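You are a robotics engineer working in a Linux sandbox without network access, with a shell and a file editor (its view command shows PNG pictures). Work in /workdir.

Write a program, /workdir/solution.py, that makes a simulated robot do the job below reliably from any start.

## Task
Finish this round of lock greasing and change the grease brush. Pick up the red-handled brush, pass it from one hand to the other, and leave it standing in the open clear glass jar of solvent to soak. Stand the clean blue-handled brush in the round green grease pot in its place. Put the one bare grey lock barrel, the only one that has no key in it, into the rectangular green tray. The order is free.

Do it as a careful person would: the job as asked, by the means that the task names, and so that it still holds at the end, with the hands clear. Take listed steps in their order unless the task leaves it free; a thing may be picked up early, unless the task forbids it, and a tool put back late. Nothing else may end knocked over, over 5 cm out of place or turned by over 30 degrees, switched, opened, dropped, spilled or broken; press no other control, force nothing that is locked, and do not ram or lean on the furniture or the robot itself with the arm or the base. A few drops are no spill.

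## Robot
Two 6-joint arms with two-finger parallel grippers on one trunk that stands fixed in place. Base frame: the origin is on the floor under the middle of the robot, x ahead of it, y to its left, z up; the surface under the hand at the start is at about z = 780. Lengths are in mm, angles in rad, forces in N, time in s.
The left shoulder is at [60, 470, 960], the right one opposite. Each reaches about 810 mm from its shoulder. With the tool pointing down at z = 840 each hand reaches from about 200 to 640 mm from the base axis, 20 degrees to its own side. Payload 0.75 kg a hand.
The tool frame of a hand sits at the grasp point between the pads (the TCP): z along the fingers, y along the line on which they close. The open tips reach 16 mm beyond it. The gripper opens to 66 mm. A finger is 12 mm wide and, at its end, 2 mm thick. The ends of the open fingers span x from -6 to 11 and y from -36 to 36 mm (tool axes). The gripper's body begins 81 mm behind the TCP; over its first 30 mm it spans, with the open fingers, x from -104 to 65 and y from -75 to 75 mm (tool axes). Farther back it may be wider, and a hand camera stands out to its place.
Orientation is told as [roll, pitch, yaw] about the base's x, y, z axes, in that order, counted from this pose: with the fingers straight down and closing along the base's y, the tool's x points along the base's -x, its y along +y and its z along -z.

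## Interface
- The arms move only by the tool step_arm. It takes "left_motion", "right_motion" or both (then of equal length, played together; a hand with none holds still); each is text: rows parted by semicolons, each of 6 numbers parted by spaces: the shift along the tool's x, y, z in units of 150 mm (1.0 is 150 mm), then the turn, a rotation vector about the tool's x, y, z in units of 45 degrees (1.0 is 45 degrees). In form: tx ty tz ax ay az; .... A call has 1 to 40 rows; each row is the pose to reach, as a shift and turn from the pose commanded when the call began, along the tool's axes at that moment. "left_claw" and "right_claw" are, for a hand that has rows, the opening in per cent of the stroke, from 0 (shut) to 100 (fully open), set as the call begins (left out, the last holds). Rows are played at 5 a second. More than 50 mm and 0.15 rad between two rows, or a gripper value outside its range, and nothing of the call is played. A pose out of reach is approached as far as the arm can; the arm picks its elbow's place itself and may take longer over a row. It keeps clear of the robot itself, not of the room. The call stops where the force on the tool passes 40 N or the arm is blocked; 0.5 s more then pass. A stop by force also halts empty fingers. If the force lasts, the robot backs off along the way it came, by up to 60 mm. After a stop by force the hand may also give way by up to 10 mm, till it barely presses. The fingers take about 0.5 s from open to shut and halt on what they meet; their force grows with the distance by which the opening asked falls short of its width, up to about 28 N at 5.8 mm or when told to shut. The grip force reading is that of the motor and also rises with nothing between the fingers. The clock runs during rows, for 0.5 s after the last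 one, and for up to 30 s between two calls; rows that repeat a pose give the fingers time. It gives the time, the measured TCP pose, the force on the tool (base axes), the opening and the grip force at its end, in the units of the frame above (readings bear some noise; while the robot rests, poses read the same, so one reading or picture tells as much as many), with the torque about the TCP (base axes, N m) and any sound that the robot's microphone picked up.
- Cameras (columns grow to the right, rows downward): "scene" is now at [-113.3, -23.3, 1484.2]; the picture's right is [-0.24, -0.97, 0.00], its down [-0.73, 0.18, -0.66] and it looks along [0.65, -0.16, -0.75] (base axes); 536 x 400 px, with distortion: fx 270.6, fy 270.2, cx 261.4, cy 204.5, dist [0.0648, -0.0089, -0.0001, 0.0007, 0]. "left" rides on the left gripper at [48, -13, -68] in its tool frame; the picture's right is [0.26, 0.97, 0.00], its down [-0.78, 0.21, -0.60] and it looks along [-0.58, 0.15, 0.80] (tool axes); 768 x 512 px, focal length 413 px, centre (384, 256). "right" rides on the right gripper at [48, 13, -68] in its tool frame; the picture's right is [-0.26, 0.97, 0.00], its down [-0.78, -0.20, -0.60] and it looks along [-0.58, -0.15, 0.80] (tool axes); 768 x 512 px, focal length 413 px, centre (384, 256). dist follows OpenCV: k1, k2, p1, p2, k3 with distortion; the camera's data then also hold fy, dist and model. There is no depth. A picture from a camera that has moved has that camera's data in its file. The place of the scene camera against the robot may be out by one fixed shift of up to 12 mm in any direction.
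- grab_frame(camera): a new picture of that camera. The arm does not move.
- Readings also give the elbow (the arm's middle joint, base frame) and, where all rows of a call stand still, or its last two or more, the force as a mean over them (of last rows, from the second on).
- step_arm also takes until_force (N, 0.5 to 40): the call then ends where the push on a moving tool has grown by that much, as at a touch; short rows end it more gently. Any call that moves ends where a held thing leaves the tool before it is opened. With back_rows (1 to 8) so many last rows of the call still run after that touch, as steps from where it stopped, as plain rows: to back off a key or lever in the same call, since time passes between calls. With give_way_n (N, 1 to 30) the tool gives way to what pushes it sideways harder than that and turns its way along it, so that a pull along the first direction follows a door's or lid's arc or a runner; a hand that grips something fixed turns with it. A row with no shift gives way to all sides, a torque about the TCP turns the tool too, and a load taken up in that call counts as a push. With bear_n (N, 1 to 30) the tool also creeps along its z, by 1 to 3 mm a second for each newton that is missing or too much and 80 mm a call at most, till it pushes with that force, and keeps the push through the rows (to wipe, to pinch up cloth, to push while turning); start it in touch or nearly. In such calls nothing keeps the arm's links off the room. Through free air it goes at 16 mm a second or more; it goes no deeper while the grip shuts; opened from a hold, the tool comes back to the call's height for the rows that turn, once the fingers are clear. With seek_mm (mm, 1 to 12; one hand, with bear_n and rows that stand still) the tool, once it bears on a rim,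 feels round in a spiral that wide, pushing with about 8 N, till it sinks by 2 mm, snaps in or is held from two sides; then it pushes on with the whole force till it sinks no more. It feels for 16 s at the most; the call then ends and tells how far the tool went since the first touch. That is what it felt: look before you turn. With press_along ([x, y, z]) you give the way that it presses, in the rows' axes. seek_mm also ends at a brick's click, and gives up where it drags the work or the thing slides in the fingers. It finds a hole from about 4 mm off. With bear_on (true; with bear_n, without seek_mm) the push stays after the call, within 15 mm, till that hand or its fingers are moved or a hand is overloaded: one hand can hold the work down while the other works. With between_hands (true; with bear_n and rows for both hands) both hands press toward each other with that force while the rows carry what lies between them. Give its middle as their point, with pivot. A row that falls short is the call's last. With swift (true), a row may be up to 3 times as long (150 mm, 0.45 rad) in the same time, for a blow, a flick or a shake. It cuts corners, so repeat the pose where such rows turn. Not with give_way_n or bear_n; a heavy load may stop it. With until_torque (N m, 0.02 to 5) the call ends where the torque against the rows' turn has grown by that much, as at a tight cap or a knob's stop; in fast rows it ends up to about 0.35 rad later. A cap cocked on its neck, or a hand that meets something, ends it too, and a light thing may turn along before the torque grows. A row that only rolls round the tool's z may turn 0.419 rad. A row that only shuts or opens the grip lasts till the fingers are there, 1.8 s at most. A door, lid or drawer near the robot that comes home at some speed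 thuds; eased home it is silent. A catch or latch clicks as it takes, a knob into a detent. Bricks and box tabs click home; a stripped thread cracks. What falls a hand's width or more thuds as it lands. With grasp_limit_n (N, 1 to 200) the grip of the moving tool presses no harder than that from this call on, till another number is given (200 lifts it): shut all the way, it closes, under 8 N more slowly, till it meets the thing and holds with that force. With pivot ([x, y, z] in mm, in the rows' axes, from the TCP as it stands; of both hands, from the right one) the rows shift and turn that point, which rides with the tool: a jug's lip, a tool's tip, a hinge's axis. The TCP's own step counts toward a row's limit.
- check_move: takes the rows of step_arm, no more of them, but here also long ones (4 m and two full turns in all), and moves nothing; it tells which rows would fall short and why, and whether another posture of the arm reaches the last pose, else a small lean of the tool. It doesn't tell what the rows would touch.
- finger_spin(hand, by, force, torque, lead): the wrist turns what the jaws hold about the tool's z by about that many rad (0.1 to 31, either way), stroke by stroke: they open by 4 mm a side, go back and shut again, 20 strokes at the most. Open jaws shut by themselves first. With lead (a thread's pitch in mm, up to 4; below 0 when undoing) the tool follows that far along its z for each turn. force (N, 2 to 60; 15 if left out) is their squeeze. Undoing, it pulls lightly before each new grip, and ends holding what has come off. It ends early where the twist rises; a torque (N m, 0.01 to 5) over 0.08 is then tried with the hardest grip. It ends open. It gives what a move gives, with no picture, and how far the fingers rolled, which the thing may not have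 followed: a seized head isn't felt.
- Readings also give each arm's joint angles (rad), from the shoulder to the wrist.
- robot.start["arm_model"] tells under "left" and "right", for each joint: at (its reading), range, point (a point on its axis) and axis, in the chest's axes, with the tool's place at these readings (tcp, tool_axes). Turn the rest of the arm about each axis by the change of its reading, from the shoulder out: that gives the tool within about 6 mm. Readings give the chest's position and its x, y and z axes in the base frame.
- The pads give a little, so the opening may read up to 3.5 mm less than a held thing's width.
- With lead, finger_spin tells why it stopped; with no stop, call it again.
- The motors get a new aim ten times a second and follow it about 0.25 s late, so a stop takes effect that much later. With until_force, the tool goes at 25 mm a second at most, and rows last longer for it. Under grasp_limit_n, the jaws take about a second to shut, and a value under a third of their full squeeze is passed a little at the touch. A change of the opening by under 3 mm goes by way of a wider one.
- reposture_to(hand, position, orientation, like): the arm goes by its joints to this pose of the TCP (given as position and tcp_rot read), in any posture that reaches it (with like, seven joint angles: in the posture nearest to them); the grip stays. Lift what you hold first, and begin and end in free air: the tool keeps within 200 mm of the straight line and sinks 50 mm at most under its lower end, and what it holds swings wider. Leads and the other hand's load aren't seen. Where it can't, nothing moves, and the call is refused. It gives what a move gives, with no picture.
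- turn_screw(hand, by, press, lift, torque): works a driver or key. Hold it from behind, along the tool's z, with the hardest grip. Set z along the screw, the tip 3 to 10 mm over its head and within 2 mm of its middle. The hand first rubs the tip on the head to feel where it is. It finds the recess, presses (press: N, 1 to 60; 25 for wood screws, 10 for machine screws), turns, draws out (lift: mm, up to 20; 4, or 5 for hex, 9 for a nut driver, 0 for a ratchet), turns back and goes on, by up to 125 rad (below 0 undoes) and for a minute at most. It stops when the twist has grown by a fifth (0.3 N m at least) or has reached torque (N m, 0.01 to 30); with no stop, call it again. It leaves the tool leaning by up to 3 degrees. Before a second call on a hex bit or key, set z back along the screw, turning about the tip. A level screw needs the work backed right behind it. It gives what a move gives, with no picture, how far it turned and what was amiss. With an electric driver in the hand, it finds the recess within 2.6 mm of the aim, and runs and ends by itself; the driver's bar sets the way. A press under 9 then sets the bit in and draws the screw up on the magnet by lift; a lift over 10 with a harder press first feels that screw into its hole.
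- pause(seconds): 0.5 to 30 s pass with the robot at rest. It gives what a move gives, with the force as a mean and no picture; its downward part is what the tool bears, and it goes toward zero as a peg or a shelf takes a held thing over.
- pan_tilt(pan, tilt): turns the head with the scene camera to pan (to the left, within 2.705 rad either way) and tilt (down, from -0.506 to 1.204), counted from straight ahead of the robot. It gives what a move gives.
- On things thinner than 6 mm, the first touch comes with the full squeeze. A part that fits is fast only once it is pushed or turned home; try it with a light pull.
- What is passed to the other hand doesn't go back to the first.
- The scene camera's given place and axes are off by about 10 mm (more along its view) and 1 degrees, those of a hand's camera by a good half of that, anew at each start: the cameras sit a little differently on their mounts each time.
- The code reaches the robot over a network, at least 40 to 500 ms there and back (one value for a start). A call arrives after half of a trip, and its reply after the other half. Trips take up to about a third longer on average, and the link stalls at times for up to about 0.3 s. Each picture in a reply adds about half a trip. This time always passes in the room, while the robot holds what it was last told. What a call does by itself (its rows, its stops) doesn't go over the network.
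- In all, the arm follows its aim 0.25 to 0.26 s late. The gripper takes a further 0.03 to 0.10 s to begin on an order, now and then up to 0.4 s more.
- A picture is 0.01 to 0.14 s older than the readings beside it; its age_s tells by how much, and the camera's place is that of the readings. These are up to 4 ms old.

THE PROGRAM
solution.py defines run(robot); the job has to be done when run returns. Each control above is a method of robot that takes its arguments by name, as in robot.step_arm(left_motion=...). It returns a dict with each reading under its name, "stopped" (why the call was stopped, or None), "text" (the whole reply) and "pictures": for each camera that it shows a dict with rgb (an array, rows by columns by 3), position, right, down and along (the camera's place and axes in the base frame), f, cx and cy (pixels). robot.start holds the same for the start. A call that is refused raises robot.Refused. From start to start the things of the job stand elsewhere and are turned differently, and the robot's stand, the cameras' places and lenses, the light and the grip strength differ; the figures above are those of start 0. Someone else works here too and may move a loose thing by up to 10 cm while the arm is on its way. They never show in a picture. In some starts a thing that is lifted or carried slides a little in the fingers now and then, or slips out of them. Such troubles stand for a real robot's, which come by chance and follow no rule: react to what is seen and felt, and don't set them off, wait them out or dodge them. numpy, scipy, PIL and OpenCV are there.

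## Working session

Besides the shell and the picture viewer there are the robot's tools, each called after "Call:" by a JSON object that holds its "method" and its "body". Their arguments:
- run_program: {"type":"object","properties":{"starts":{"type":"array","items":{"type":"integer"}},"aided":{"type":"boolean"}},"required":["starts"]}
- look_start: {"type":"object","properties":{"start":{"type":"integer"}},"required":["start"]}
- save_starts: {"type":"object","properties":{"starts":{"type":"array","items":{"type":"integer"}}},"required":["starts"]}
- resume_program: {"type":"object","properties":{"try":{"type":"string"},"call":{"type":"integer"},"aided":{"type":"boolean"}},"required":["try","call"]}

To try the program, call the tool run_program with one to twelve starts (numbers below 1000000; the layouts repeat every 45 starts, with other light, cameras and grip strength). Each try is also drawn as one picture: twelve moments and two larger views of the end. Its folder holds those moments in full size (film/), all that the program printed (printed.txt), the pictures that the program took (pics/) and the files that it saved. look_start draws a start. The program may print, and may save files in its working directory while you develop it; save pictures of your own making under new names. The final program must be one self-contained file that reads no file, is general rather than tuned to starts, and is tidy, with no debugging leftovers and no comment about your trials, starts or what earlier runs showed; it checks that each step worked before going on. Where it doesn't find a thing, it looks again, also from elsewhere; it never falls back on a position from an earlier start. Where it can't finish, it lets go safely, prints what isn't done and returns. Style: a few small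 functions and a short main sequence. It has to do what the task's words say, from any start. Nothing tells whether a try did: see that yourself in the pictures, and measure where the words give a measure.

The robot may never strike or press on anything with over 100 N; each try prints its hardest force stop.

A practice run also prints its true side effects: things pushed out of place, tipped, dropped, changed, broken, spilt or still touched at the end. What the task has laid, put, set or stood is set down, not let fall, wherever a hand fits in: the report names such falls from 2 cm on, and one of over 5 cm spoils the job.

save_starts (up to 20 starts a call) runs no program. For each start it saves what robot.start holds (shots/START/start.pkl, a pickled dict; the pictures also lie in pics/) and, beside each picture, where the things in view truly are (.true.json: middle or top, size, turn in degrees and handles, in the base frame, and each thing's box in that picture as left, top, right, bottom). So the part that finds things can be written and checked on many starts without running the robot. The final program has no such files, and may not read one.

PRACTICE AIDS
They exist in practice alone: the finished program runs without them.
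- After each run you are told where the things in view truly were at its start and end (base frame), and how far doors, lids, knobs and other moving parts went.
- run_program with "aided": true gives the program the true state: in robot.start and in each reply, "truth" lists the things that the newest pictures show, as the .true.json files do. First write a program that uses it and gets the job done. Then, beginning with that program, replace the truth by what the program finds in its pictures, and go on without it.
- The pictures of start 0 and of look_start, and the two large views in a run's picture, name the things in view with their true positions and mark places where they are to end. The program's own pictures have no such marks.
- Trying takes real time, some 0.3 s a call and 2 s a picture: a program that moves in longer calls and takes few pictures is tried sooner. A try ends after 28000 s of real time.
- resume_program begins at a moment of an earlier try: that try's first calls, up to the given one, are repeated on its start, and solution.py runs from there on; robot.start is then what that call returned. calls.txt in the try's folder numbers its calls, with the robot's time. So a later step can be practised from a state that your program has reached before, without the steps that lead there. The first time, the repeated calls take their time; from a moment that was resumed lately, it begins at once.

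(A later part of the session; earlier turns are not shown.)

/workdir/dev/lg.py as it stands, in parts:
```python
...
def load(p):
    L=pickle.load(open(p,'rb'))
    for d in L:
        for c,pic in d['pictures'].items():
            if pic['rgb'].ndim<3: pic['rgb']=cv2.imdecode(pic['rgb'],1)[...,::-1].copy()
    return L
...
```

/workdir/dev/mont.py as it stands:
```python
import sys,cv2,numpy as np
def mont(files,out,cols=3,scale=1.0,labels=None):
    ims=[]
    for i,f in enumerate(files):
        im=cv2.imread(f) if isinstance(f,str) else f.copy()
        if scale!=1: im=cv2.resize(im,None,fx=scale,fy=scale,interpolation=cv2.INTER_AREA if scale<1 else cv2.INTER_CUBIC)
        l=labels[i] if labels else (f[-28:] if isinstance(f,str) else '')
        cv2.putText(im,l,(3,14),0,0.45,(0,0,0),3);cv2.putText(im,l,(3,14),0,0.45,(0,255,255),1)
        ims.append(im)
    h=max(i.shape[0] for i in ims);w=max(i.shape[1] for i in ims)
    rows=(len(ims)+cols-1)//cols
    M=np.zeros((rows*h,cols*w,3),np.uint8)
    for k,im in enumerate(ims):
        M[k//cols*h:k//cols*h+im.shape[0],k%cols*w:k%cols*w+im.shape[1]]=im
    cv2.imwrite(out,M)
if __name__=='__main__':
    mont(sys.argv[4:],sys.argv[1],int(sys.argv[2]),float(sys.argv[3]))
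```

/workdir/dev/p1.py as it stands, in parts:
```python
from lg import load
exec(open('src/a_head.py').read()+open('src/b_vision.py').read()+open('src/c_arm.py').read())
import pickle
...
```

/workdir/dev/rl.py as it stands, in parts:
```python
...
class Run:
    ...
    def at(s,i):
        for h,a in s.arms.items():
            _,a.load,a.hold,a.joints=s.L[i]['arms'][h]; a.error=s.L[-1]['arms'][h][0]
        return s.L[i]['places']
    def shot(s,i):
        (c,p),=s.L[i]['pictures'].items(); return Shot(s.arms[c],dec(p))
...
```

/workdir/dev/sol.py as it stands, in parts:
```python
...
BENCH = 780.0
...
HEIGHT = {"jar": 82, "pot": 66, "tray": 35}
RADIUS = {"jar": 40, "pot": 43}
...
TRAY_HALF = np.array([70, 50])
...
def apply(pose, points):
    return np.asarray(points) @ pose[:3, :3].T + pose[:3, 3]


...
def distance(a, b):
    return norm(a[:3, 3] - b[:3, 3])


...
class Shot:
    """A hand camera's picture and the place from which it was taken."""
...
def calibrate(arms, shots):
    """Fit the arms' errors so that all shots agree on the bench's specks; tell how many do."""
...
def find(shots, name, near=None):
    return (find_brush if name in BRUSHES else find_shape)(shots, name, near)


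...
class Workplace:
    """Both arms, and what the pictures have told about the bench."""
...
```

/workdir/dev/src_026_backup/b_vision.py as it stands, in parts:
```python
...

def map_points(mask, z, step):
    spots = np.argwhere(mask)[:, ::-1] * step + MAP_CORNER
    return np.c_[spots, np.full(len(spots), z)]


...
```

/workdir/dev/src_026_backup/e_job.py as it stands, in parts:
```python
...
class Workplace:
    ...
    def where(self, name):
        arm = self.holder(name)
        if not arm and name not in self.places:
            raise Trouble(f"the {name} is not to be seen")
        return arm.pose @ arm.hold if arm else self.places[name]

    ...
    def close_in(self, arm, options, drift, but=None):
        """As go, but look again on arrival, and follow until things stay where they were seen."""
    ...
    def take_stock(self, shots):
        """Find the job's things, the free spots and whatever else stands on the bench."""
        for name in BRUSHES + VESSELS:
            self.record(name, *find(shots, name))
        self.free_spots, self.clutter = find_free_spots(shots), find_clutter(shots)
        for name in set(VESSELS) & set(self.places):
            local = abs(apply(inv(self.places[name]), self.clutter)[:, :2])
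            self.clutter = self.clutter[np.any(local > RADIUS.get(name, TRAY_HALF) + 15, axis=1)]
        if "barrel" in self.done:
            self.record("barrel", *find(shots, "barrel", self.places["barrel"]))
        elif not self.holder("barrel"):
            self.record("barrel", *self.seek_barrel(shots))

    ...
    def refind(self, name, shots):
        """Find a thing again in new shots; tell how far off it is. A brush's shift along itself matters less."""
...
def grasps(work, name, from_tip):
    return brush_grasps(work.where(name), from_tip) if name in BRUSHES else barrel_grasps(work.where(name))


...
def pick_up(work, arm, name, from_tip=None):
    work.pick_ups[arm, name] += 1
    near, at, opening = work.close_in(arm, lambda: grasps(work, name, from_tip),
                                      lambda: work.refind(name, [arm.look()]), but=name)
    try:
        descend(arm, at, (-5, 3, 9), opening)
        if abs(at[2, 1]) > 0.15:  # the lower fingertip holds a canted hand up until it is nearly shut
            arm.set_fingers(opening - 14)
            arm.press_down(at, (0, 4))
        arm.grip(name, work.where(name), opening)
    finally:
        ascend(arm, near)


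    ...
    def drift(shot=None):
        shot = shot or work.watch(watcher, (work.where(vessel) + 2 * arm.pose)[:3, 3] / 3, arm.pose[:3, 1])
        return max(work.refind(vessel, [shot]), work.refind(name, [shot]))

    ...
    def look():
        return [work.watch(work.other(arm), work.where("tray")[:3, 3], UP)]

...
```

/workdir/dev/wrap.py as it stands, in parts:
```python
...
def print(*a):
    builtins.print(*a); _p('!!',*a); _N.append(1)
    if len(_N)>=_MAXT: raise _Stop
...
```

Call:
{"method": "run_program", "body": {"starts": [2033,2034,2036,2038,2041,2047,2049,2050,2052,2053,2055,2056]}}

```text
start 2033: the program ran to its end; ended at 323 s after 174 calls; force stops 0; side effects: none; picture: runs/028_start2033/film.png
truly, at the start (base frame, mm): grease brush middle [380.0, -209.0, 784.0], turned 90.0 degrees; wash jar middle [573.0, 126.0, 821.0], turned 40.0 degrees; clean brush middle [321.0, -246.0, 784.0], turned 87.0 degrees; grease pot middle [466.0, -225.0, 814.0], turned 41.0 degrees; lock barrel middle [566.0, -136.0, 786.0], turned 112.0 degrees; parts tray middle [607.0, -32.0, 797.0], turned -158.0 degrees; sample key middle [610.0, 240.0, 855.0], turned 90.0 degrees; test lock middle [610.0, 246.0, 832.0], turned to 0.0 degrees (shut 0.0, open 90.0)
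truly, at the end (base frame, mm): grease brush middle [611.0, 106.0, 891.0], turned 156.0 degrees; wash jar middle [573.0, 126.0, 821.0], turned 40.0 degrees; clean brush middle [527.0, -227.0, 871.0], turned 179.0 degrees; grease pot middle [466.0, -225.0, 814.0], turned 41.0 degrees; lock barrel middle [613.0, -32.0, 790.0], turned 132.0 degrees; parts tray middle [606.0, -33.0, 797.0], turned -158.0 degrees; zero key middle [554.0, -514.0, 830.0], slid to -0.0 (shut 0.0, open 6.0); count key middle [554.0, -543.0, 830.0], slid to -0.0 (shut 0.0, open 6.0); grease pump middle [657.0, 550.0, 976.0], slid to -0.0 (shut 0.0, open 22.0)
truly, parts that move: test lock turns from 0 (shut) to 90 (open) degrees: 0 at the start, 0 to 0 on the way, 0 at the end; grease pump slides from 0 (shut) to 22 (open) mm: -0 at the start, -0 to -0 on the way, -0 at the end; spare key turns from -30 (shut) to 150 (open) degrees: -0 at the start, -0 to -0 on the way, -0 at the end; zero key slides from 0 (shut) to 6 (open) mm: -0 at the start, -0 to -0 on the way, -0 at the end; count key slides from 0 (shut) to 6 (open) mm: -0 at the start, -0 to -0 on the way, -0 at the end

start 2034: the program ran to its end; ended at 363 s after 178 calls; force stops 0; side effects: none; picture: runs/028_start2034/film.png
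truly, at the start (base frame, mm): grease brush middle [318.0, -249.0, 784.0], turned -95.0 degrees; wash jar middle [639.0, 88.0, 821.0], turned 156.0 degrees; clean brush middle [437.0, -163.0, 784.0], turned 99.0 degrees; grease pot middle [551.0, -347.0, 814.0], turned -65.0 degrees; lock barrel middle [566.0, -186.0, 786.0], turned 112.0 degrees; parts tray middle [610.0, -73.0, 797.0], turned 22.0 degrees; sample key middle [610.0, 190.0, 855.0], turned 90.0 degrees; lock set middle [695.0, -336.0, 789.0], turned 150.0 degrees; test lock middle [610.0, 196.0, 832.0], turned to 0.0 degrees (shut 0.0, open 90.0); lock set middle [647.0, -552.0, 786.0], turned -95.0 degrees; key pair middle [744.0, -398.0, 809.0], turned 79.0 degrees; lock set middle [750.0, -451.0, 812.0], turned -51.0 degrees
truly, at the end (base frame, mm): grease brush middle [675.0, 112.0, 892.0], turned -143.0 degrees; wash jar middle [639.0, 88.0, 821.0], turned 156.0 degrees; clean brush middle [615.0, -352.0, 871.0], turned -178.0 degrees; grease pot middle [553.0, -347.0, 814.0], turned -67.0 degrees; lock barrel middle [609.0, -73.0, 790.0], turned 127.0 degrees; parts tray middle [607.0, -74.0, 797.0], turned 22.0 degrees; zero key middle [554.0, -564.0, 830.0], slid to -0.0 (shut 0.0, open 6.0); grease pump middle [657.0, 500.0, 976.0], slid to -0.0 (shut 0.0, open 22.0); count key middle [554.0, -593.0, 830.0], slid to -0.0 (shut 0.0, open 6.0)
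truly, parts that move: test lock turns from 0 (shut) to 90 (open) degrees: 0 at the start, 0 to 0 on the way, 0 at the end; grease pump slides from 0 (shut) to 22 (open) mm: -0 at the start, -0 to -0 on the way, -0 at the end; spare key turns from -30 (shut) to 150 (open) degrees: -0 at the start, -0 to -0 on the way, -0 at the end; zero key slides from 0 (shut) to 6 (open) mm: -0 at the start, -0 to -0 on the way, -0 at the end; count key slides from 0 (shut) to 6 (open) mm: -0 at the start, -0 to -0 on the way, -0 at the end

start 2036: the program ran to its end; ended at 338 s after 176 calls; force stops 0; side effects: none; picture: runs/028_start2036/film.png
truly, at the start (base frame, mm): grease brush middle [299.0, -250.0, 784.0], turned 93.0 degrees; wash jar middle [560.0, 92.0, 821.0], turned 121.0 degrees; clean brush middle [427.0, -182.0, 784.0], turned -66.0 degrees; grease pot middle [572.0, -362.0, 814.0], turned 15.0 degrees; lock barrel middle [566.0, -186.0, 786.0], turned 112.0 degrees; parts tray middle [643.0, -59.0, 797.0], turned 75.0 degrees; sample key middle [610.0, 190.0, 855.0], turned 90.0 degrees; test lock middle [610.0, 196.0, 832.0], turned to 0.0 degrees (shut 0.0, open 90.0)
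truly, at the end (base frame, mm): grease brush middle [593.0, 65.0, 891.0], turned 145.0 degrees; wash jar middle [560.0, 92.0, 821.0], turned 121.0 degrees; clean brush middle [638.0, -364.0, 881.0], turned -169.0 degrees; grease pot middle [573.0, -362.0, 814.0], turned 13.0 degrees; lock barrel middle [654.0, -59.0, 790.0], turned 43.0 degrees; parts tray middle [643.0, -59.0, 797.0], turned 75.0 degrees; grease pump middle [657.0, 500.0, 976.0], slid to -0.0 (shut 0.0, open 22.0); zero key middle [554.0, -564.0, 830.0], slid to -0.0 (shut 0.0, open 6.0)
truly, parts that move: test lock turns from 0 (shut) to 90 (open) degrees: 0 at the start, 0 to 0 on the way, 0 at the end; grease pump slides from 0 (shut) to 22 (open) mm: -0 at the start, -0 to -0 on the way, -0 at the end; spare key turns from -30 (shut) to 150 (open) degrees: -0 at the start, -0 to -0 on the way, -0 at the end; zero key slides from 0 (shut) to 6 (open) mm: -0 at the start, -0 to -0 on the way, -0 at the end; count key slides from 0 (shut) to 6 (open) mm: -0 at the start, -0 to -0 on the way, -0 at the end

start 2038: the program ran to its end; ended at 390 s after 196 calls; force stops 0; side effects: none; picture: runs/028_start2038/film.png
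truly, at the start (base frame, mm): grease brush middle [292.0, -158.0, 784.0], turned 103.0 degrees; wash jar middle [492.0, 262.0, 821.0], turned -87.0 degrees; clean brush middle [443.0, 32.0, 784.0], turned -72.0 degrees; grease pot middle [546.0, -242.0, 814.0], turned 165.0 degrees; lock barrel middle [566.0, -36.0, 786.0], turned 112.0 degrees; parts tray middle [652.0, 68.0, 797.0], turned -94.0 degrees; sample key middle [610.0, 340.0, 855.0], turned 90.0 degrees; test lock middle [610.0, 346.0, 832.0], turned to 0.0 degrees (shut 0.0, open 90.0); count key middle [554.0, -443.0, 830.0], slid to -0.0 (shut 0.0, open 6.0)
truly, at the end (base frame, mm): grease brush middle [527.0, 237.0, 891.0], turned 148.0 degrees; wash jar middle [492.0, 262.0, 821.0], turned -87.0 degrees; clean brush middle [608.0, -243.0, 870.0], turned -179.0 degrees; grease pot middle [546.0, -242.0, 814.0], turned 165.0 degrees; lock barrel middle [658.0, 102.0, 790.0], turned 148.0 degrees; parts tray middle [652.0, 69.0, 797.0], turned -95.0 degrees; zero key middle [554.0, -414.0, 830.0], slid to -0.0 (shut 0.0, open 6.0); count key middle [554.0, -443.0, 830.0], slid to -0.0 (shut 0.0, open 6.0); desk lamp middle [415.0, -701.0, 1008.0], turned 145.0 degrees; sample key middle [610.0, 340.0, 855.0], turned 90.0 degrees
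truly, parts that move: test lock turns from 0 (shut) to 90 (open) degrees: 0 at the start, 0 to 0 on the way, 0 at the end; count key slides from 0 (shut) to 6 (open) mm: -0 at the start, -0 to -0 on the way, -0 at the end; spare key turns from -30 (shut) to 150 (open) degrees: -0 at the start, -0 to -0 on the way, -0 at the end; zero key slides from 0 (shut) to 6 (open) mm: -0 at the start, -0 to -0 on the way, -0 at the end; grease pump slides from 0 (shut) to 22 (open) mm: -0 at the start, -0 to -0 on the way, -0 at the end

start 2041: the program ran to its end; ended at 495 s after 206 calls; force stops 0; side effects: none; picture: runs/028_start2041/film.png
truly, at the start (base frame, mm): grease brush middle [293.0, -184.0, 784.0], turned -85.0 degrees; wash jar middle [561.0, 148.0, 821.0], turned -165.0 degrees; clean brush middle [457.0, -91.0, 784.0], turned -94.0 degrees; grease pot middle [570.0, -352.0, 814.0], turned 6.0 degrees; lock barrel middle [566.0, -136.0, 786.0], turned 112.0 degrees; parts tray middle [620.0, -19.0, 797.0], turned 43.0 degrees; sample key middle [610.0, 240.0, 855.0], turned 90.0 degrees; test lock middle [610.0, 246.0, 832.0], turned to 0.0 degrees (shut 0.0, open 90.0)
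truly, at the end (base frame, mm): grease brush middle [596.0, 123.0, 892.0], turned 146.0 degrees; wash jar middle [561.0, 148.0, 821.0], turned -165.0 degrees; clean brush middle [635.0, -345.0, 877.0], turned -172.0 degrees; grease pot middle [570.0, -352.0, 814.0], turned 6.0 degrees; lock barrel middle [674.0, -93.0, 790.0], turned 34.0 degrees; parts tray middle [686.0, -82.0, 797.0], turned 43.0 degrees; zero key middle [554.0, -514.0, 830.0], slid to -0.0 (shut 0.0, open 6.0); count key middle [554.0, -543.0, 830.0], slid to -0.0 (shut 0.0, open 6.0); grease pump middle [657.0, 550.0, 976.0], slid to -0.0 (shut 0.0, open 22.0)
truly, parts that move: test lock turns from 0 (shut) to 90 (open) degrees: 0 at the start, 0 to 0 on the way, 0 at the end; grease pump slides from 0 (shut) to 22 (open) mm: -0 at the start, -0 to -0 on the way, -0 at the end; zero key slides from 0 (shut) to 6 (open) mm: -0 at the start, -0 to -0 on the way, -0 at the end; count key slides from 0 (shut) to 6 (open) mm: -0 at the start, -0 to -0 on the way, -0 at the end; spare key turns from -30 (shut) to 150 (open) degrees: -0 at the start, -0 to -0 on the way, -0 at the end

start 2047: the program ran to its end; ended at 444 s after 212 calls; force stops 0; side effects: none; picture: runs/028_start2047/film.png
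truly, at the start (base frame, mm): grease brush middle [296.0, -77.0, 784.0], turned -74.0 degrees; wash jar middle [505.0, 222.0, 821.0], turned -89.0 degrees; clean brush middle [428.0, -170.0, 784.0], turned 82.0 degrees; grease pot middle [515.0, -274.0, 814.0], turned 95.0 degrees; lock barrel middle [566.0, -136.0, 786.0], turned 112.0 degrees; parts tray middle [582.0, 10.0, 797.0], turned -52.0 degrees; sample key middle [610.0, 240.0, 855.0], turned 90.0 degrees; test lock middle [610.0, 246.0, 832.0], turned to 0.0 degrees (shut 0.0, open 90.0)
truly, at the end (base frame, mm): grease brush middle [543.0, 201.0, 892.0], turned 157.0 degrees; wash jar middle [505.0, 222.0, 821.0], turned -89.0 degrees; clean brush middle [577.0, -278.0, 870.0], turned 180.0 degrees; grease pot middle [514.0, -274.0, 814.0], turned 95.0 degrees; lock barrel middle [585.0, 7.0, 790.0], turned -133.0 degrees; parts tray middle [580.0, 11.0, 797.0], turned -52.0 degrees; zero key middle [554.0, -514.0, 830.0], slid to -0.0 (shut 0.0, open 6.0); count key middle [554.0, -543.0, 830.0], slid to -0.0 (shut 0.0, open 6.0)
truly, parts that move: test lock turns from 0 (shut) to 90 (open) degrees: 0 at the start, 0 to 0 on the way, 0 at the end; spare key turns from -30 (shut) to 150 (open) degrees: -0 at the start, -0 to -0 on the way, -0 at the end; grease pump slides from 0 (shut) to 22 (open) mm: -0 at the start, -0 to -0 on the way, -0 at the end; zero key slides from 0 (shut) to 6 (open) mm: -0 at the start, -0 to -0 on the way, -0 at the end; count key slides from 0 (shut) to 6 (open) mm: -0 at the start, -0 to -0 on the way, -0 at the end

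start 2049: the program ran to its end; ended at 479 s after 216 calls; force stops 0; side effects: none; picture: runs/028_start2049/film.png
truly, at the start (base frame, mm): grease brush middle [334.0, -154.0, 784.0], turned 123.0 degrees; wash jar middle [414.0, 303.0, 821.0], turned -145.0 degrees; clean brush middle [491.0, -13.0, 784.0], turned -106.0 degrees; grease pot middle [533.0, -228.0, 814.0], turned -118.0 degrees; lock barrel middle [566.0, -36.0, 786.0], turned 112.0 degrees; parts tray middle [622.0, 90.0, 797.0], turned -85.0 degrees; sample key middle [610.0, 340.0, 855.0], turned 90.0 degrees; test lock middle [610.0, 346.0, 832.0], turned to 0.0 degrees (shut 0.0, open 90.0); zero key middle [554.0, -414.0, 830.0], slid to -0.0 (shut 0.0, open 6.0); count key middle [554.0, -443.0, 830.0], slid to -0.0 (shut 0.0, open 6.0)
truly, at the end (base frame, mm): grease brush middle [457.0, 309.0, 891.0], turned -171.0 degrees; wash jar middle [414.0, 303.0, 821.0], turned -145.0 degrees; clean brush middle [591.0, -233.0, 871.0], turned 179.0 degrees; grease pot middle [530.0, -228.0, 814.0], turned -118.0 degrees; lock barrel middle [642.0, 58.0, 790.0], turned 146.0 degrees; parts tray middle [632.0, 39.0, 797.0], turned -82.0 degrees; zero key middle [554.0, -414.0, 830.0], slid to -0.0 (shut 0.0, open 6.0); count key middle [554.0, -443.0, 830.0], slid to -0.0 (shut 0.0, open 6.0); desk lamp middle [415.0, -701.0, 1008.0], turned 145.0 degrees; sample key middle [610.0, 340.0, 855.0], turned 90.0 degrees
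truly, parts that move: test lock turns from 0 (shut) to 90 (open) degrees: 0 at the start, 0 to 0 on the way, 0 at the end; zero key slides from 0 (shut) to 6 (open) mm: -0 at the start, -0 to -0 on the way, -0 at the end; count key slides from 0 (shut) to 6 (open) mm: -0 at the start, -0 to -0 on the way, -0 at the end; spare key turns from -30 (shut) to 150 (open) degrees: -0 at the start, -0 to -0 on the way, -0 at the end; grease pump slides from 0 (shut) to 22 (open) mm: -0 at the start, -0 to -0 on the way, -0 at the end

start 2050: the program ran to its end; ended at 366 s after 182 calls; force stops 2, the hardest at 40 N; side effects: none; picture: runs/028_start2050/film.png
truly, at the start (base frame, mm): grease brush middle [315.0, -233.0, 784.0], turned 77.0 degrees; wash jar middle [391.0, 176.0, 821.0], turned 21.0 degrees; clean brush middle [425.0, -259.0, 784.0], turned 79.0 degrees; grease pot middle [563.0, -235.0, 814.0], turned -99.0 degrees; lock barrel middle [566.0, -136.0, 786.0], turned 112.0 degrees; parts tray middle [608.0, -2.0, 797.0], turned 93.0 degrees; sample key middle [610.0, 240.0, 855.0], turned 90.0 degrees; test lock middle [610.0, 246.0, 832.0], turned to 0.0 degrees (shut 0.0, open 90.0)
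truly, at the end (base frame, mm): grease brush middle [434.0, 175.0, 891.0], turned -180.0 degrees; wash jar middle [391.0, 176.0, 821.0], turned 21.0 degrees; clean brush middle [625.0, -233.0, 870.0], turned -177.0 degrees; grease pot middle [563.0, -235.0, 814.0], turned -99.0 degrees; lock barrel middle [630.0, -10.0, 790.0], turned 46.0 degrees; parts tray middle [605.0, -5.0, 797.0], turned 93.0 degrees; zero key middle [554.0, -514.0, 830.0], slid to -0.0 (shut 0.0, open 6.0); count key middle [554.0, -543.0, 830.0], slid to -0.0 (shut 0.0, open 6.0); grease pump middle [657.0, 550.0, 976.0], slid to -0.0 (shut 0.0, open 22.0)
truly, parts that move: test lock turns from 0 (shut) to 90 (open) degrees: 0 at the start, 0 to 0 on the way, 0 at the end; grease pump slides from 0 (shut) to 22 (open) mm: -0 at the start, -0 to -0 on the way, -0 at the end; count key slides from 0 (shut) to 6 (open) mm: -0 at the start, -0 to -0 on the way, -0 at the end; spare key turns from -30 (shut) to 150 (open) degrees: -0 at the start, -0 to -0 on the way, -0 at the end; zero key slides from 0 (shut) to 6 (open) mm: -0 at the start, -0 to -0 on the way, -0 at the end

start 2052: the program ran to its end; ended at 427 s after 216 calls; force stops 0; side effects: none; picture: runs/028_start2052/film.png
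truly, at the start (base frame, mm): grease brush middle [315.0, -266.0, 784.0], turned 70.0 degrees; wash jar middle [403.0, 29.0, 821.0], turned -110.0 degrees; clean brush middle [425.0, -172.0, 784.0], turned 81.0 degrees; grease pot middle [512.0, -429.0, 814.0], turned 102.0 degrees; lock barrel middle [566.0, -186.0, 786.0], turned 112.0 degrees; parts tray middle [607.0, 72.0, 797.0], turned 22.0 degrees; sample key middle [610.0, 190.0, 855.0], turned 90.0 degrees; test lock middle [610.0, 196.0, 832.0], turned to 0.0 degrees (shut 0.0, open 90.0); lock set middle [695.0, -336.0, 789.0], turned 150.0 degrees; zero key middle [554.0, -564.0, 830.0], slid to -0.0 (shut 0.0, open 6.0)
truly, at the end (base frame, mm): grease brush middle [446.0, 28.0, 890.0], turned 178.0 degrees; wash jar middle [403.0, 29.0, 821.0], turned -110.0 degrees; clean brush middle [574.0, -431.0, 870.0], turned -178.0 degrees; grease pot middle [512.0, -429.0, 814.0], turned 102.0 degrees; parts tray middle [604.0, 74.0, 797.0], turned 19.0 degrees; grease pump middle [657.0, 500.0, 976.0], slid to -0.0 (shut 0.0, open 22.0); zero key middle [554.0, -564.0, 830.0], slid to -0.0 (shut 0.0, open 6.0); count key middle [554.0, -593.0, 830.0], slid to -0.0 (shut 0.0, open 6.0)
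truly, parts that move: test lock turns from 0 (shut) to 90 (open) degrees: 0 at the start, 0 to 0 on the way, 0 at the end; zero key slides from 0 (shut) to 6 (open) mm: -0 at the start, -0 to -0 on the way, -0 at the end; grease pump slides from 0 (shut) to 22 (open) mm: -0 at the start, -0 to -0 on the way, -0 at the end; count key slides from 0 (shut) to 6 (open) mm: -0 at the start, -0 to -0 on the way, -0 at the end; spare key turns from -30 (shut) to 150 (open) degrees: -0 at the start, -0 to -0 on the way, -0 at the end

start 2053: the program ran to its end; ended at 414 s after 212 calls; force stops 1, the hardest at 40 N; side effects: none; picture: runs/028_start2053/film.png
truly, at the start (base frame, mm): grease brush middle [365.0, -210.0, 784.0], turned -93.0 degrees; wash jar middle [458.0, 188.0, 821.0], turned -14.0 degrees; clean brush middle [404.0, -61.0, 784.0], turned -87.0 degrees; grease pot middle [506.0, -279.0, 814.0], turned 92.0 degrees; lock barrel middle [566.0, -86.0, 786.0], turned 112.0 degrees; parts tray middle [627.0, 120.0, 797.0], turned 93.0 degrees; sample key middle [610.0, 290.0, 855.0], turned 90.0 degrees
truly, at the end (base frame, mm): grease brush middle [501.0, 189.0, 891.0], turned 180.0 degrees; wash jar middle [458.0, 188.0, 821.0], turned -14.0 degrees; clean brush middle [567.0, -272.0, 870.0], turned -173.0 degrees; grease pot middle [506.0, -279.0, 814.0], turned 92.0 degrees; lock barrel middle [653.0, 140.0, 790.0], turned -121.0 degrees; parts tray middle [626.0, 122.0, 797.0], turned 93.0 degrees; zero key middle [554.0, -464.0, 830.0], slid to -0.0 (shut 0.0, open 6.0); count key middle [554.0, -493.0, 830.0], slid to -0.0 (shut 0.0, open 6.0); sample key middle [610.0, 290.0, 855.0], turned 90.0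 degrees
truly, parts that move: zero key slides from 0 (shut) to 6 (open) mm: -0 at the start, -0 to -0 on the way, -0 at the end; count key slides from 0 (shut) to 6 (open) mm: -0 at the start, -0 to -0 on the way, -0 at the end; test lock turns from 0 (shut) to 90 (open) degrees: 0 at the start, 0 to 0 on the way, 0 at the end; spare key turns from -30 (shut) to 150 (open) degrees: -0 at the start, -0 to -0 on the way, -0 at the end; grease pump slides from 0 (shut) to 22 (open) mm: -0 at the start, -0 to -0 on the way, -0 at the end

start 2055: the program ran to its end; ended at 404 s after 211 calls; force stops 0; side effects: none; picture: runs/028_start2055/film.png
truly, at the start (base frame, mm): grease brush middle [375.0, -69.0, 784.0], turned 47.0 degrees; wash jar middle [560.0, 273.0, 821.0], turned -26.0 degrees; clean brush middle [457.0, -303.0, 784.0], turned 64.0 degrees; grease pot middle [595.0, -295.0, 814.0], turned -52.0 degrees; lock barrel middle [616.0, -86.0, 786.0], turned 112.0 degrees; parts tray middle [642.0, 76.0, 797.0], turned 115.0 degrees; sample key middle [660.0, 290.0, 855.0], turned 90.0 degrees; test lock middle [660.0, 296.0, 832.0], turned to 0.0 degrees (shut 0.0, open 90.0)
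truly, at the end (base frame, mm): grease brush middle [603.0, 270.0, 891.0], turned 177.0 degrees; wash jar middle [560.0, 273.0, 821.0], turned -26.0 degrees; clean brush middle [657.0, -295.0, 870.0], turned -178.0 degrees; grease pot middle [595.0, -295.0, 814.0], turned -52.0 degrees; lock barrel middle [638.0, 88.0, 790.0], turned 147.0 degrees; parts tray middle [644.0, 75.0, 797.0], turned 115.0 degrees; zero key middle [604.0, -464.0, 830.0], slid to -0.0 (shut 0.0, open 6.0)
truly, parts that move: test lock turns from 0 (shut) to 90 (open) degrees: 0 at the start, 0 to 0 on the way, 0 at the end; spare key turns from -30 (shut) to 150 (open) degrees: -0 at the start, -0 to -0 on the way, -0 at the end; grease pump slides from 0 (shut) to 22 (open) mm: -0 at the start, -0 to -0 on the way, -0 at the end; zero key slides from 0 (shut) to 6 (open) mm: -0 at the start, -0 to -0 on the way, -0 at the end; count key slides from 0 (shut) to 6 (open) mm: -0 at the start, -0 to -0 on the way, -0 at the end

start 2056: the program ran to its end; ended at 387 s after 179 calls; force stops 0; side effects: none; picture: runs/028_start2056/film.png
truly, at the start (base frame, mm): grease brush middle [354.0, -268.0, 784.0], turned -63.0 degrees; wash jar middle [496.0, 180.0, 821.0], turned -172.0 degrees; clean brush middle [458.0, -94.0, 784.0], turned -93.0 degrees; grease pot middle [538.0, -267.0, 814.0], turned 108.0 degrees; lock barrel middle [566.0, -136.0, 786.0], turned 112.0 degrees; parts tray middle [665.0, -127.0, 797.0], turned 177.0 degrees; sample key middle [610.0, 240.0, 855.0], turned 90.0 degrees
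truly, at the end (base frame, mm): grease brush middle [539.0, 179.0, 891.0], turned -179.0 degrees; wash jar middle [496.0, 180.0, 821.0], turned -172.0 degrees; clean brush middle [600.0, -264.0, 870.0], turned -178.0 degrees; grease pot middle [538.0, -267.0, 814.0], turned 108.0 degrees; lock barrel middle [661.0, -111.0, 790.0], turned 33.0 degrees; parts tray middle [665.0, -127.0, 797.0], turned 177.0 degrees; zero key middle [554.0, -514.0, 830.0], slid to -0.0 (shut 0.0, open 6.0); count key middle [554.0, -543.0, 830.0], slid to -0.0 (shut 0.0, open 6.0)
truly, parts that move: grease pump slides from 0 (shut) to 22 (open) mm: -0 at the start, -0 to -0 on the way, -0 at the end; test lock turns from 0 (shut) to 90 (open) degrees: 0 at the start, 0 to 0 on the way, 0 at the end; spare key turns from -30 (shut) to 150 (open) degrees: -0 at the start, -0 to -0 on the way, -0 at the end; zero key slides from 0 (shut) to 6 (open) mm: -0 at the start, -0 to -0 on the way, -0 at the end; count key slides from 0 (shut) to 6 (open) mm: -0 at the start, -0 to -0 on the way, -0 at the end
```

```bash
cd /workdir; for d in runs/028*; do [ -s $d/printed.txt ] && { echo $d; cat $d/printed.txt; }; done; for s in 2052 2036 2049; do ls runs/028_start$s/pics | grep png | tail -n +16 | tr '\n' ' '; echo; done; ls runs/028_start2049 runs/028_start2049/film | tr '\n' ' '; grep grab runs/028_start2049/calls.txt | cut -c1-60 | tail -n +13 | head -12
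```

```text
041_right.png 048_right.png 081_right.png 085_scene.png 089_left.png 107_right.png 127_left.png 130_scene.png 133_right.png 152_left.png 174_right.png 185_right.png 196_right.png 197_left.png 201_left.png 205_scene.png 208_right.png 225_left.png 234_left.png 244_left.png 245_right.png 250_right.png 
042_right.png 049_right.png 070_left.png 091_right.png 095_scene.png 097_right.png 117_left.png 136_right.png 145_right.png 156_right.png 157_left.png 162_left.png 165_scene.png 167_right.png 184_left.png 192_left.png 203_left.png 204_right.png 208_right.png 
041_right.png 048_left.png 067_right.png 071_right.png 090_left.png 093_scene.png 096_scene.png 098_left.png 100_left.png 103_left.png 105_left.png 109_left.png 111_left.png 116_right.png 118_right.png 121_right.png 123_right.png 126_right.png 129_right.png 134_right.png 153_left.png 172_right.png 182_right.png 193_right.png 194_left.png 199_left.png 203_scene.png 206_right.png 224_left.png 233_left.png 244_left.png 245_right.png 250_right.png 
runs/028_start2049: calls.txt film film.png pics printed.txt solution.py  runs/028_start2049/film: 00_0s.png 01_24s.png 02_44s.png 03_75s.png 04_107s.png 05_141s.png 06_172s.png 07_206s.png 08_266s.png 09_335s.png 10_389s.png 11_479s.png 31 75.2 s grab_frame
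36 97.1 s grab_frame
51 126.5 s grab_frame
54 136.2 s grab_frame
69 172.7 s grab_frame
72 179.8 s grab_frame
75 182.8 s grab_frame
77 186.6 s grab_frame
79 190.8 s grab_frame
81 194.8 s grab_frame
83 198.6 s grab_frame
86 206.8 s grab_frame
```

```bash
cd /workdir; python3 - <<'E'
import cv2,numpy as np
def p(s,n):
    im=cv2.resize(cv2.imread(f'runs/028_start{s}/pics/{n}.png'),(480,320),interpolation=cv2.INTER_AREA); cv2.putText(im,f'{s} {n}',(4,16),0,0.55,(0,0,255),2); return im
cv2.imwrite('pics/m3.png',np.vstack([np.hstack([p(2052,'201_left'),p(2036,'203_left'),p(2036,'208_right')]),np.hstack([p(2049,'048_left'),p(2049,'067_right'),p(2049,'090_left')])]))
E
```

```text
(no output)
```

View /workdir/pics/m3.png

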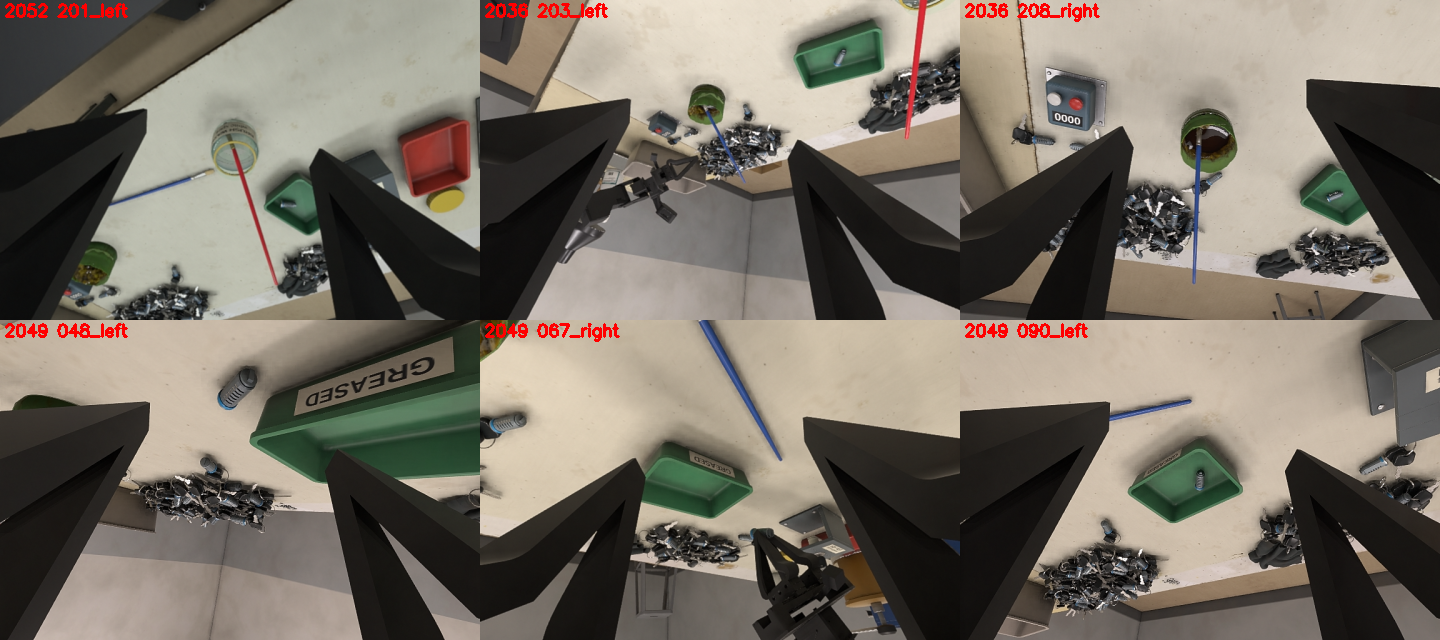

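```bash
cd /workdir/dev; cat rl.py; cat > w11.py <<'E'
import pickle,glob,numpy as np
np.set_printoptions(precision=0,suppress=True)
N=0
for f in sorted(glob.glob('/workdir/runs/0[012]*/log.pkl')):
    n=f.split('/')[-2]
    if n[:3] in('022','023'): continue
    try: L=pickle.load(open(f,'rb'))
    except Exception: continue
    if not isinstance(L,list) or len(L)<60 or not isinstance(L[0],dict): continue
    N+=1; last={}
    for i,d in enumerate(L):
        cur={t['name']:np.array(t['centre']) for t in d.get('truth') or [] if t['name'] in('grease brush','clean brush','wash jar','grease pot','lock barrel') or t['name']=='parts tray' and (abs(t['centre'][0]%50-15)>0.5 or t['centre'][1]<300)}
        if not L[0].get('truth'): cur={k:v[:3,3] for k,v in d.get('places',{}).items() if k in('tray','jar','pot')}
        for k,c in cur.items():
            if k in last and np.linalg.norm(c-last[k][1])>25 and abs(c[2]-last[k][1][2])<2 and last[k][2]:
                hs=[(h[0],np.array(d[h+'_position'])) for h in('left','right') if h+'_position' in d]
                if k!='lock barrel': print(n,k,last[k][0],i,last[k][1],c)
            last[k]=(i,c,k not in last or last[k][2] and np.linalg.norm(c-last[k][1])<25)
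print(N)
E
python3 w11.py
```

```text
"""replay helpers for logs written by wrap.py"""
import sys,pickle,time
from mont import mont
import glob
exec(''.join(open(f).read() for f in sorted(glob.glob('/workdir/dev/src/*.py'))))
np.set_printoptions(precision=1,suppress=True,linewidth=200)
THINGS=BRUSHES+VESSELS+("barrel",)
def dec(p):
    p=dict(p)
    if p['rgb'].ndim<3: p['rgb']=cv2.imdecode(p['rgb'],1)[...,::-1].copy()
    return p
class Run:
    def __init__(s,name):
        s.L=pickle.load(open(glob.glob(f'/workdir/runs/{name}/log.pkl')[-1],'rb'))
        s.start=dict(s.L[0]); s.start['pictures']={c:dec(p) for c,p in s.L[0]['pictures'].items()}
        s.arms={h:Arm(s,h) for h in ('left','right')}
        s.at(len(s.L)-1)
        s.pics=[i for i,d in enumerate(s.L) if d['call']=='grab_frame' and 'scene' not in d['pictures']]
    def at(s,i):
        for h,a in s.arms.items():
            _,a.load,a.hold,a.joints=s.L[i]['arms'][h]; a.error=s.L[-1]['arms'][h][0]
        return s.L[i]['places']
    def shot(s,i):
        (c,p),=s.L[i]['pictures'].items(); return Shot(s.arms[c],dec(p))
def paint(sh):
    im=np.zeros_like(sh.rgb)
    for k,col in (('seen',(90,90,90)),('bench',(255,255,255)),('metal',(120,0,160)),('steel',(0,200,255)),('pot',(100,160,0)),('tray',(0,160,100)),('steel',(0,200,255)),('bristles',(200,130,60)),('yellow',(255,255,0)),('red brush',(255,0,0)),('blue brush',(0,0,255))): im[sh.masks[k]]=col
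    return im
if __name__=='__main__':
    ims=[];lab=[];masks='m' in sys.argv[1];scale=float(sys.argv[2]);cols=int(sys.argv[1].strip('m'))
    for a in sys.argv[3:]:
        if '_' in a: R=Run(a);nm=a;continue
        sh=R.shot(int(a));ims.append(sh.rgb[...,::-1]);lab.append(f'{nm} {a} {sh.arm.name}')
        if masks: ims.append(paint(sh)[...,::-1]);lab.append('')
    mont(ims,'/workdir/pics/m1.png',cols,scale,lab)
016_start23 parts tray 36 37 [639. -77. 797.] [587. -84. 797.]
016_start38 parts tray 36 37 [658. 153. 797.] [651.  91. 797.]
021_start32 parts tray 36 37 [ 660. -100.  797.] [ 684. -118.  797.]
024_start191 tray 53 54 [640. -60. 780.] [ 698. -132.  780.]
026_start1016 tray 51 52 [642. 114. 780.] [576. 188. 780.]
94
```

```bash
cd /workdir/dev; cat > w12.py <<'E'
import pickle,numpy as np
for n in ('016_start23','016_start38','021_start32'):
    L=pickle.load(open(f'/workdir/runs/{n}/log.pkl','rb')); print(n)
    for i in range(34,42):
        d=L[i]; t=[(t['centre'],t['yaw']) for t in d.get('truth') or [] if t['name']=='parts tray' and (abs(t['centre'][0]%50-15)>0.5 or t['centre'][1]<300)]
        h=[k[:-7] for k in d['kw'] if k.endswith('motion')]
        print(' ',i,d['call'],d.get('time_s'),t,h and d[h[0]+'_position'])
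E
python3 w12.py; grep -n "PIC\|==" ../runs/024_start191/out.txt | sed -n 13,18p | tr '\n' ' '; python3 rl.py 3 0.6 024_start191 36 026_start1016 36 021_start32 36
```

```text
016_start23
  34 step_arm 95.1 [([639.0, -77.0, 797.0], 19.0)] [550.9, -173.5, 894.5]
  35 grab_frame None [([639.0, -77.0, 797.0], 19.0)] []
  36 step_arm 97.4 [([639.0, -77.0, 797.0], 19.0)] [554.2, -170.9, 894.0]
  37 step_arm 99.1 [([587.0, -84.0, 797.0], 19.0)] [569.6, -188.9, 843.4]
  38 step_arm 100.4 [([568.0, -87.0, 797.0], 19.0)] [569.2, -189.3, 822.3]
  39 step_arm 102.2 [([568.0, -87.0, 797.0], 19.0)] [568.2, -190.2, 801.8]
  40 step_arm 103.4 [([568.0, -87.0, 797.0], 19.0)] [567.9, -190.8, 797.7]
  41 step_arm 104.4 [([568.0, -87.0, 797.0], 19.0)] [567.8, -190.8, 797.7]
016_start38
  34 step_arm 91.5 [([658.0, 153.0, 797.0], -85.0)] [545.8, 108.1, 881.3]
  35 grab_frame None [([658.0, 153.0, 797.0], -85.0)] []
  36 step_arm 94.0 [([658.0, 153.0, 797.0], -85.0)] [547.0, 110.0, 862.7]
  37 step_arm 95.5 [([651.0, 91.0, 797.0], -86.0)] [564.9, 64.1, 838.6]
  38 step_arm 96.6 [([651.0, 91.0, 797.0], -86.0)] [567.5, 62.4, 822.9]
  39 step_arm 98.1 [([651.0, 91.0, 797.0], -86.0)] [565.4, 63.6, 803.8]
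  40 step_arm 99.3 [([651.0, 91.0, 797.0], -86.0)] [565.7, 63.7, 802.0]
  41 step_arm 100.2 [([651.0, 91.0, 797.0], -86.0)] [565.7, 63.8, 802.1]
021_start32
  34 step_arm 86.2 [([660.0, -100.0, 797.0], 79.0)] [534.1, -153.9, 888.8]
  35 grab_frame None [([660.0, -100.0, 797.0], 79.0)] []
  36 step_arm 88.4 [([660.0, -100.0, 797.0], 79.0)] [533.4, -147.8, 887.8]
  37 step_arm 89.8 [([684.0, -118.0, 797.0], 78.0)] [566.5, -133.3, 839.3]
  38 step_arm 90.8 [([729.0, -151.0, 797.0], 77.0)] [568.5, -132.0, 821.3]
  39 step_arm 92.0 [([729.0, -151.0, 797.0], 77.0)] [568.1, -133.2, 810.2]
  40 step_arm 93.2 [([729.0, -151.0, 797.0], 77.0)] [566.5, -134.3, 798.6]
  41 step_arm 94.2 [([729.0, -151.0, 797.0], 77.0)] [567.1, -134.0, 798.0]
32:32 PIC right 44:== pick_up right barrel 48:37 PIC right 63:== put_in_tray right 69:53 PIC left 75:56 PIC left Traceback (most recent call last):
  File "/workdir/dev/rl.py", line 33, in <module>
    sh=R.shot(int(a));ims.append(sh.rgb[...,::-1]);lab.append(f'{nm} {a} {sh.arm.name}')
  File "/workdir/dev/rl.py", line 24, in shot
    (c,p),=s.L[i]['pictures'].items(); return Shot(s.arms[c],dec(p))
    ^^^^^^
ValueError: not enough values to unpack (expected 1, got 0)
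```

```bash
cd /workdir/dev; cat ../runs/028_start2049/pics/048_left.json | tr -d ' \n' | cut -c1-400; echo; cat > w13.py <<'E'
from rl import *
import json,os
def stray(shot,name,pose):
    """area (cm2) of the vessel's colour, mapped at rim height, whose rays miss the expected vessel"""
    v,u=np.nonzero(shot.masks[name][::4,::4])
    if not len(u): return 0,0
    cam=inv(pose)@shot.camera
    rays=np.c_[4*u,4*v,np.ones(len(u))]@inv(shot.lens).T@cam[:3,:3].T
    gaps=[np.max(abs(cam[:2,3]+rays[:,:2]*(z-cam[2,3])/rays[:,2:])-TRAY_HALF,axis=1) for z in np.linspace(0,HEIGHT[name],8)]
    return len(u)*16,round(float(np.percentile(np.min(gaps,axis=0),99)))
def frompics(n):
    d=f'/workdir/runs/{n}/pics/'
    def pic(f):
        p=json.load(open(d+f[:-4]+'.json')); p['rgb']=cv2.imread(d+f)[...,::-1].copy(); return p
    return d,pic
if __name__=='__main__':
  rows=[]
  for f in sorted(glob.glob('/workdir/runs/0[12]*/clutter.pkl')):
    n=f.split('/')[-2]
    if n<'016' or n[:3] in('022','023'): continue
    R=Run(n); lines=open(f'/workdir/runs/{n}/out.txt').read().split('\n')
    for i in R.pics[:12:2]: R.shot(i)
    for k,l in enumerate(lines):
        if l.startswith('== pick_up') and 'barrel' in l:
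            i=int(next(x for x in lines[k:] if ' PIC ' in x).split()[0])
            pl=R.at(i); sh=R.shot(i); s,p=find([sh],'tray',pl['tray'])
            rows.append((*stray(sh,'tray',pl['tray'])[::-1],round(s,2),round(distance(p,pl['tray'])),n,i))
  pickle.dump(rows,open('/tmp/w13.pkl','wb'))
  print(len(rows))
  for r in sorted(rows)[-8:]: print(*r)
  print()
  for r in sorted(rows,key=lambda r:r[3]*(r[2]>0.55))[-8:]: print(*r)
E
python3 w13.py
```

```text
{"position":[468.7,82.0,887.3],"right":[0.5531,0.7946,-0.2502],"down":[0.3454,0.0546,0.9368],"along":[0.7581,-0.6046,-0.2444],"f":413.3,"cx":384.0,"cy":256.0,"age_s":0.122}
Traceback (most recent call last):
  File "/workdir/dev/w13.py", line 26, in <module>
    pl=R.at(i); sh=R.shot(i); s,p=find([sh],'tray',pl['tray'])
                   ~~~~~~^^^
  File "/workdir/dev/rl.py", line 24, in shot
    (c,p),=s.L[i]['pictures'].items(); return Shot(s.arms[c],dec(p))
                                                   ~~~~~~^^^
KeyError: 'scene'
```

```bash
cd /workdir/dev; sed -i "s/            pl=R.at(i); sh=/            if i not in R.pics: continue\n            pl=R.at(i); sh=/" w13.py; cat > w14.py <<'E'
from w13 import *
d,pic=frompics('028_start2049')
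class Rb: pass
import subprocess
start=pickle.load(open('/workdir/shots/2049/start.pkl','rb')); rb=Rb(); rb.start=start
W=Workplace(rb); A={a.name:a for a in W.arms}
fs=[f for f in sorted(os.listdir(d)) if f.endswith('png') and 'scene' not in f and not f.startswith('000')]
shots=[Shot(A[f[4:-4]],pic(f)) for f in fs[:12]]
print(calibrate(W.arms,shots)); s,old=find(shots,'tray'); print(s,old[:3,3])
sh=Shot(A['left'],pic(fs[12])); s,p=find([sh],'tray',old); print(fs[12],stray(sh,'tray',old),s,p[:3,3],np.degrees(np.arctan2(p[1,0],p[0,0])))
E
python3 w13.py
```

```text
Traceback (most recent call last):
  File "/workdir/dev/w13.py", line 25, in <module>
    i=int(next(x for x in lines[k:] if ' PIC ' in x).split()[0])
          ~~~~^^^^^^^^^^^^^^^^^^^^^^^^^^^^^^^^^^^^^^
StopIteration
```

Call:
{"method": "save_starts", "body": {"starts": [2049]}}

```text
shots/2049: start.pkl, pics/000_scene.true.json, pics/000_right.true.json, pics/000_left.true.json
```

```bash
cd /workdir/dev; sed -i "s/i=int(next(x for x in lines\[k:\] if ' PIC ' in x).split()\[0\])/i=int(next((x for x in lines[k:] if ' PIC ' in x),'0').split()[0])/" w13.py; python3 w13.py; python3 w14.py
```

```text
110
3 12160 0.2 18 027_start2044 37
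3 13632 0.2 43 020_start36 37
3 15088 0.21 40 021_start36 37
3 23632 0.94 4 018_start10 36
3 26800 0.91 4 017_start3 35
3 33200 0.33 20 027_start2042 36
5 18768 0.82 6 019_start29 37
5 25824 0.93 4 026_start1019 36

2 17616 0.62 17 017_start11 36
-2 38608 0.65 17 024_start218 36
-3 12896 0.7 18 019_start21 36
-2 13776 0.74 18 026_start1011 35
2 7824 0.58 22 016_start7 35
-1 7664 0.62 26 017_start7 35
3 8832 0.65 26 019_start24 67
1 41408 0.63 26 027_start2039 36
1240
0.9333460927009583 [624.  98. 780.]
048_left.png (54672, 49) 0.843316376209259 [622.  46. 780.] 95.0
```

```bash
cd /workdir/dev; cat ed.py; cat > e30.py <<'E'
def sub(f,a,b):
    s=open('src/'+f).read(); assert s.count(a)==1,(f,a,s.count(a)); open('src/'+f,'w').write(s.replace(a,b))
sub('b_vision.py','''def map_points(mask, z, step):''','''def beside(name, pose, points):
    """Which points lie well clear of the vessel that stands at `pose`."""
    return np.any(abs(apply(inv(pose), points)[:, :2]) > RADIUS.get(name, TRAY_HALF) + 15, axis=1)


def has_moved(shot, name, pose):
    """Whether the pot or the tray shows along many lines of sight that miss the place where it stood."""
    v, u = np.nonzero(shot.masks[name])
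    eye, rays = shot.camera[:3, 3], np.c_[u, v, np.ones(len(u))] @ (shot.camera[:3, :3] @ inv(shot.lens)).T
    heights = BENCH + np.linspace(-5, HEIGHT[name] + 5, 10)
    misses = np.all([beside(name, pose, eye + rays * (z - eye[2]) / rays[:, 2:]) for z in heights], axis=0)
    return misses.sum() > 2000


def map_points(mask, z, step):''')
sub('e_job.py','''            local = abs(apply(inv(self.places[name]), self.clutter)[:, :2])
            self.clutter = self.clutter[np.any(local > RADIUS.get(name, TRAY_HALF) + 15, axis=1)]
''','''            self.clutter = self.clutter[beside(name, self.places[name], self.clutter)]
''')
sub('e_job.py','''    work.pick_ups[arm, name] += 1
    near, at, opening = work.close_in(arm, lambda: grasps(work, name, from_tip),
                                      lambda: work.refind(name, [arm.look()]), but=name)
''','''    def drift():
        shot = arm.look()
        moved = [vessel for vessel in {"pot", "tray"} & set(work.places) if has_moved(shot, vessel, work.where(vessel))]
        return max(work.refind(thing, [shot]) for thing in moved + [name])

    work.pick_ups[arm, name] += 1
    near, at, opening = work.close_in(arm, lambda: grasps(work, name, from_tip), drift, but=name)
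''')
E
python3 e30.py; cat > w15.py <<'E'
from rl import *
import inspect
src=open('src/b_vision.py').read(); src=src[src.index('def has_moved'):src.index('def map_points')].replace('misses.sum() > 2000','int(misses.sum()),len(u)').replace('has_moved','missn'); exec(src)
if __name__=='__main__':
  rows={'pot':[],'tray':[]}
  for f in sorted(glob.glob('/workdir/runs/0[12]*/clutter.pkl')):
    n=f.split('/')[-2]
    if n<'016': continue
    R=Run(n); lines=open(f'/workdir/runs/{n}/out.txt').read().split('\n')
    for i in R.pics[:12:3]: R.shot(i)
    for k,l in enumerate(lines):
        if l.startswith('== pick_up'):
            i=int(next((x for x in lines[k:] if ' PIC ' in x),'0').split()[0])
            if i not in R.pics: continue
            pl=R.at(i); sh=R.shot(i)
            for v in rows:
                if v in pl: rows[v].append((*missn(sh,v,pl[v]),n,i,l[11:]))
  for v in rows:
    print(v,len(rows[v]))
    for r in sorted(rows[v])[-6:]: print(*r)
E
python3 w15.py; sed -i 's/^from w13 import \*/from w13 import *\nfrom w15 import missn/; s/stray(sh,.tray.,old)/missn(sh,"tray",old),missn(sh,"tray",p)/' w14.py; python3 w14.py
```

```text
def sub(f,a,b,n=1):
    s=open('src/'+f).read(); assert s.count(a)>=1,('missing',a); assert n!=1 or s.count(a)==1,('many',a)
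    open('src/'+f,'w').write(s.replace(a,b))
def cut(f,a,b,new):
    s=open('src/'+f).read(); i=s.index(a); j=s.index(b,i+1) if b else len(s)
    open('src/'+f,'w').write(s[:i]+new+s[j:])
pot 314
0 50944 021_start41 35 right barrel
0 51595 020_start41 35 right barrel
0 54849 020_start43 36 right barrel
0 55590 021_start32 35 right barrel
0 56573 020_start32 35 right barrel
62 2529 026_start1016 36 left barrel
tray 314
0 37428 027_start2045 36 right barrel
0 38957 024_start218 36 left barrel
0 40067 016_start38 35 left barrel
0 41757 027_start2039 36 left barrel
0 42760 018_start18 36 right barrel
0 71185 027_start2043 37 right barrel
1240
0.9333460927009583 [624.  98. 780.]
048_left.png (6461, 54946) (0, 54946) 0.843316376209259 [622.  46. 780.] 95.0
```

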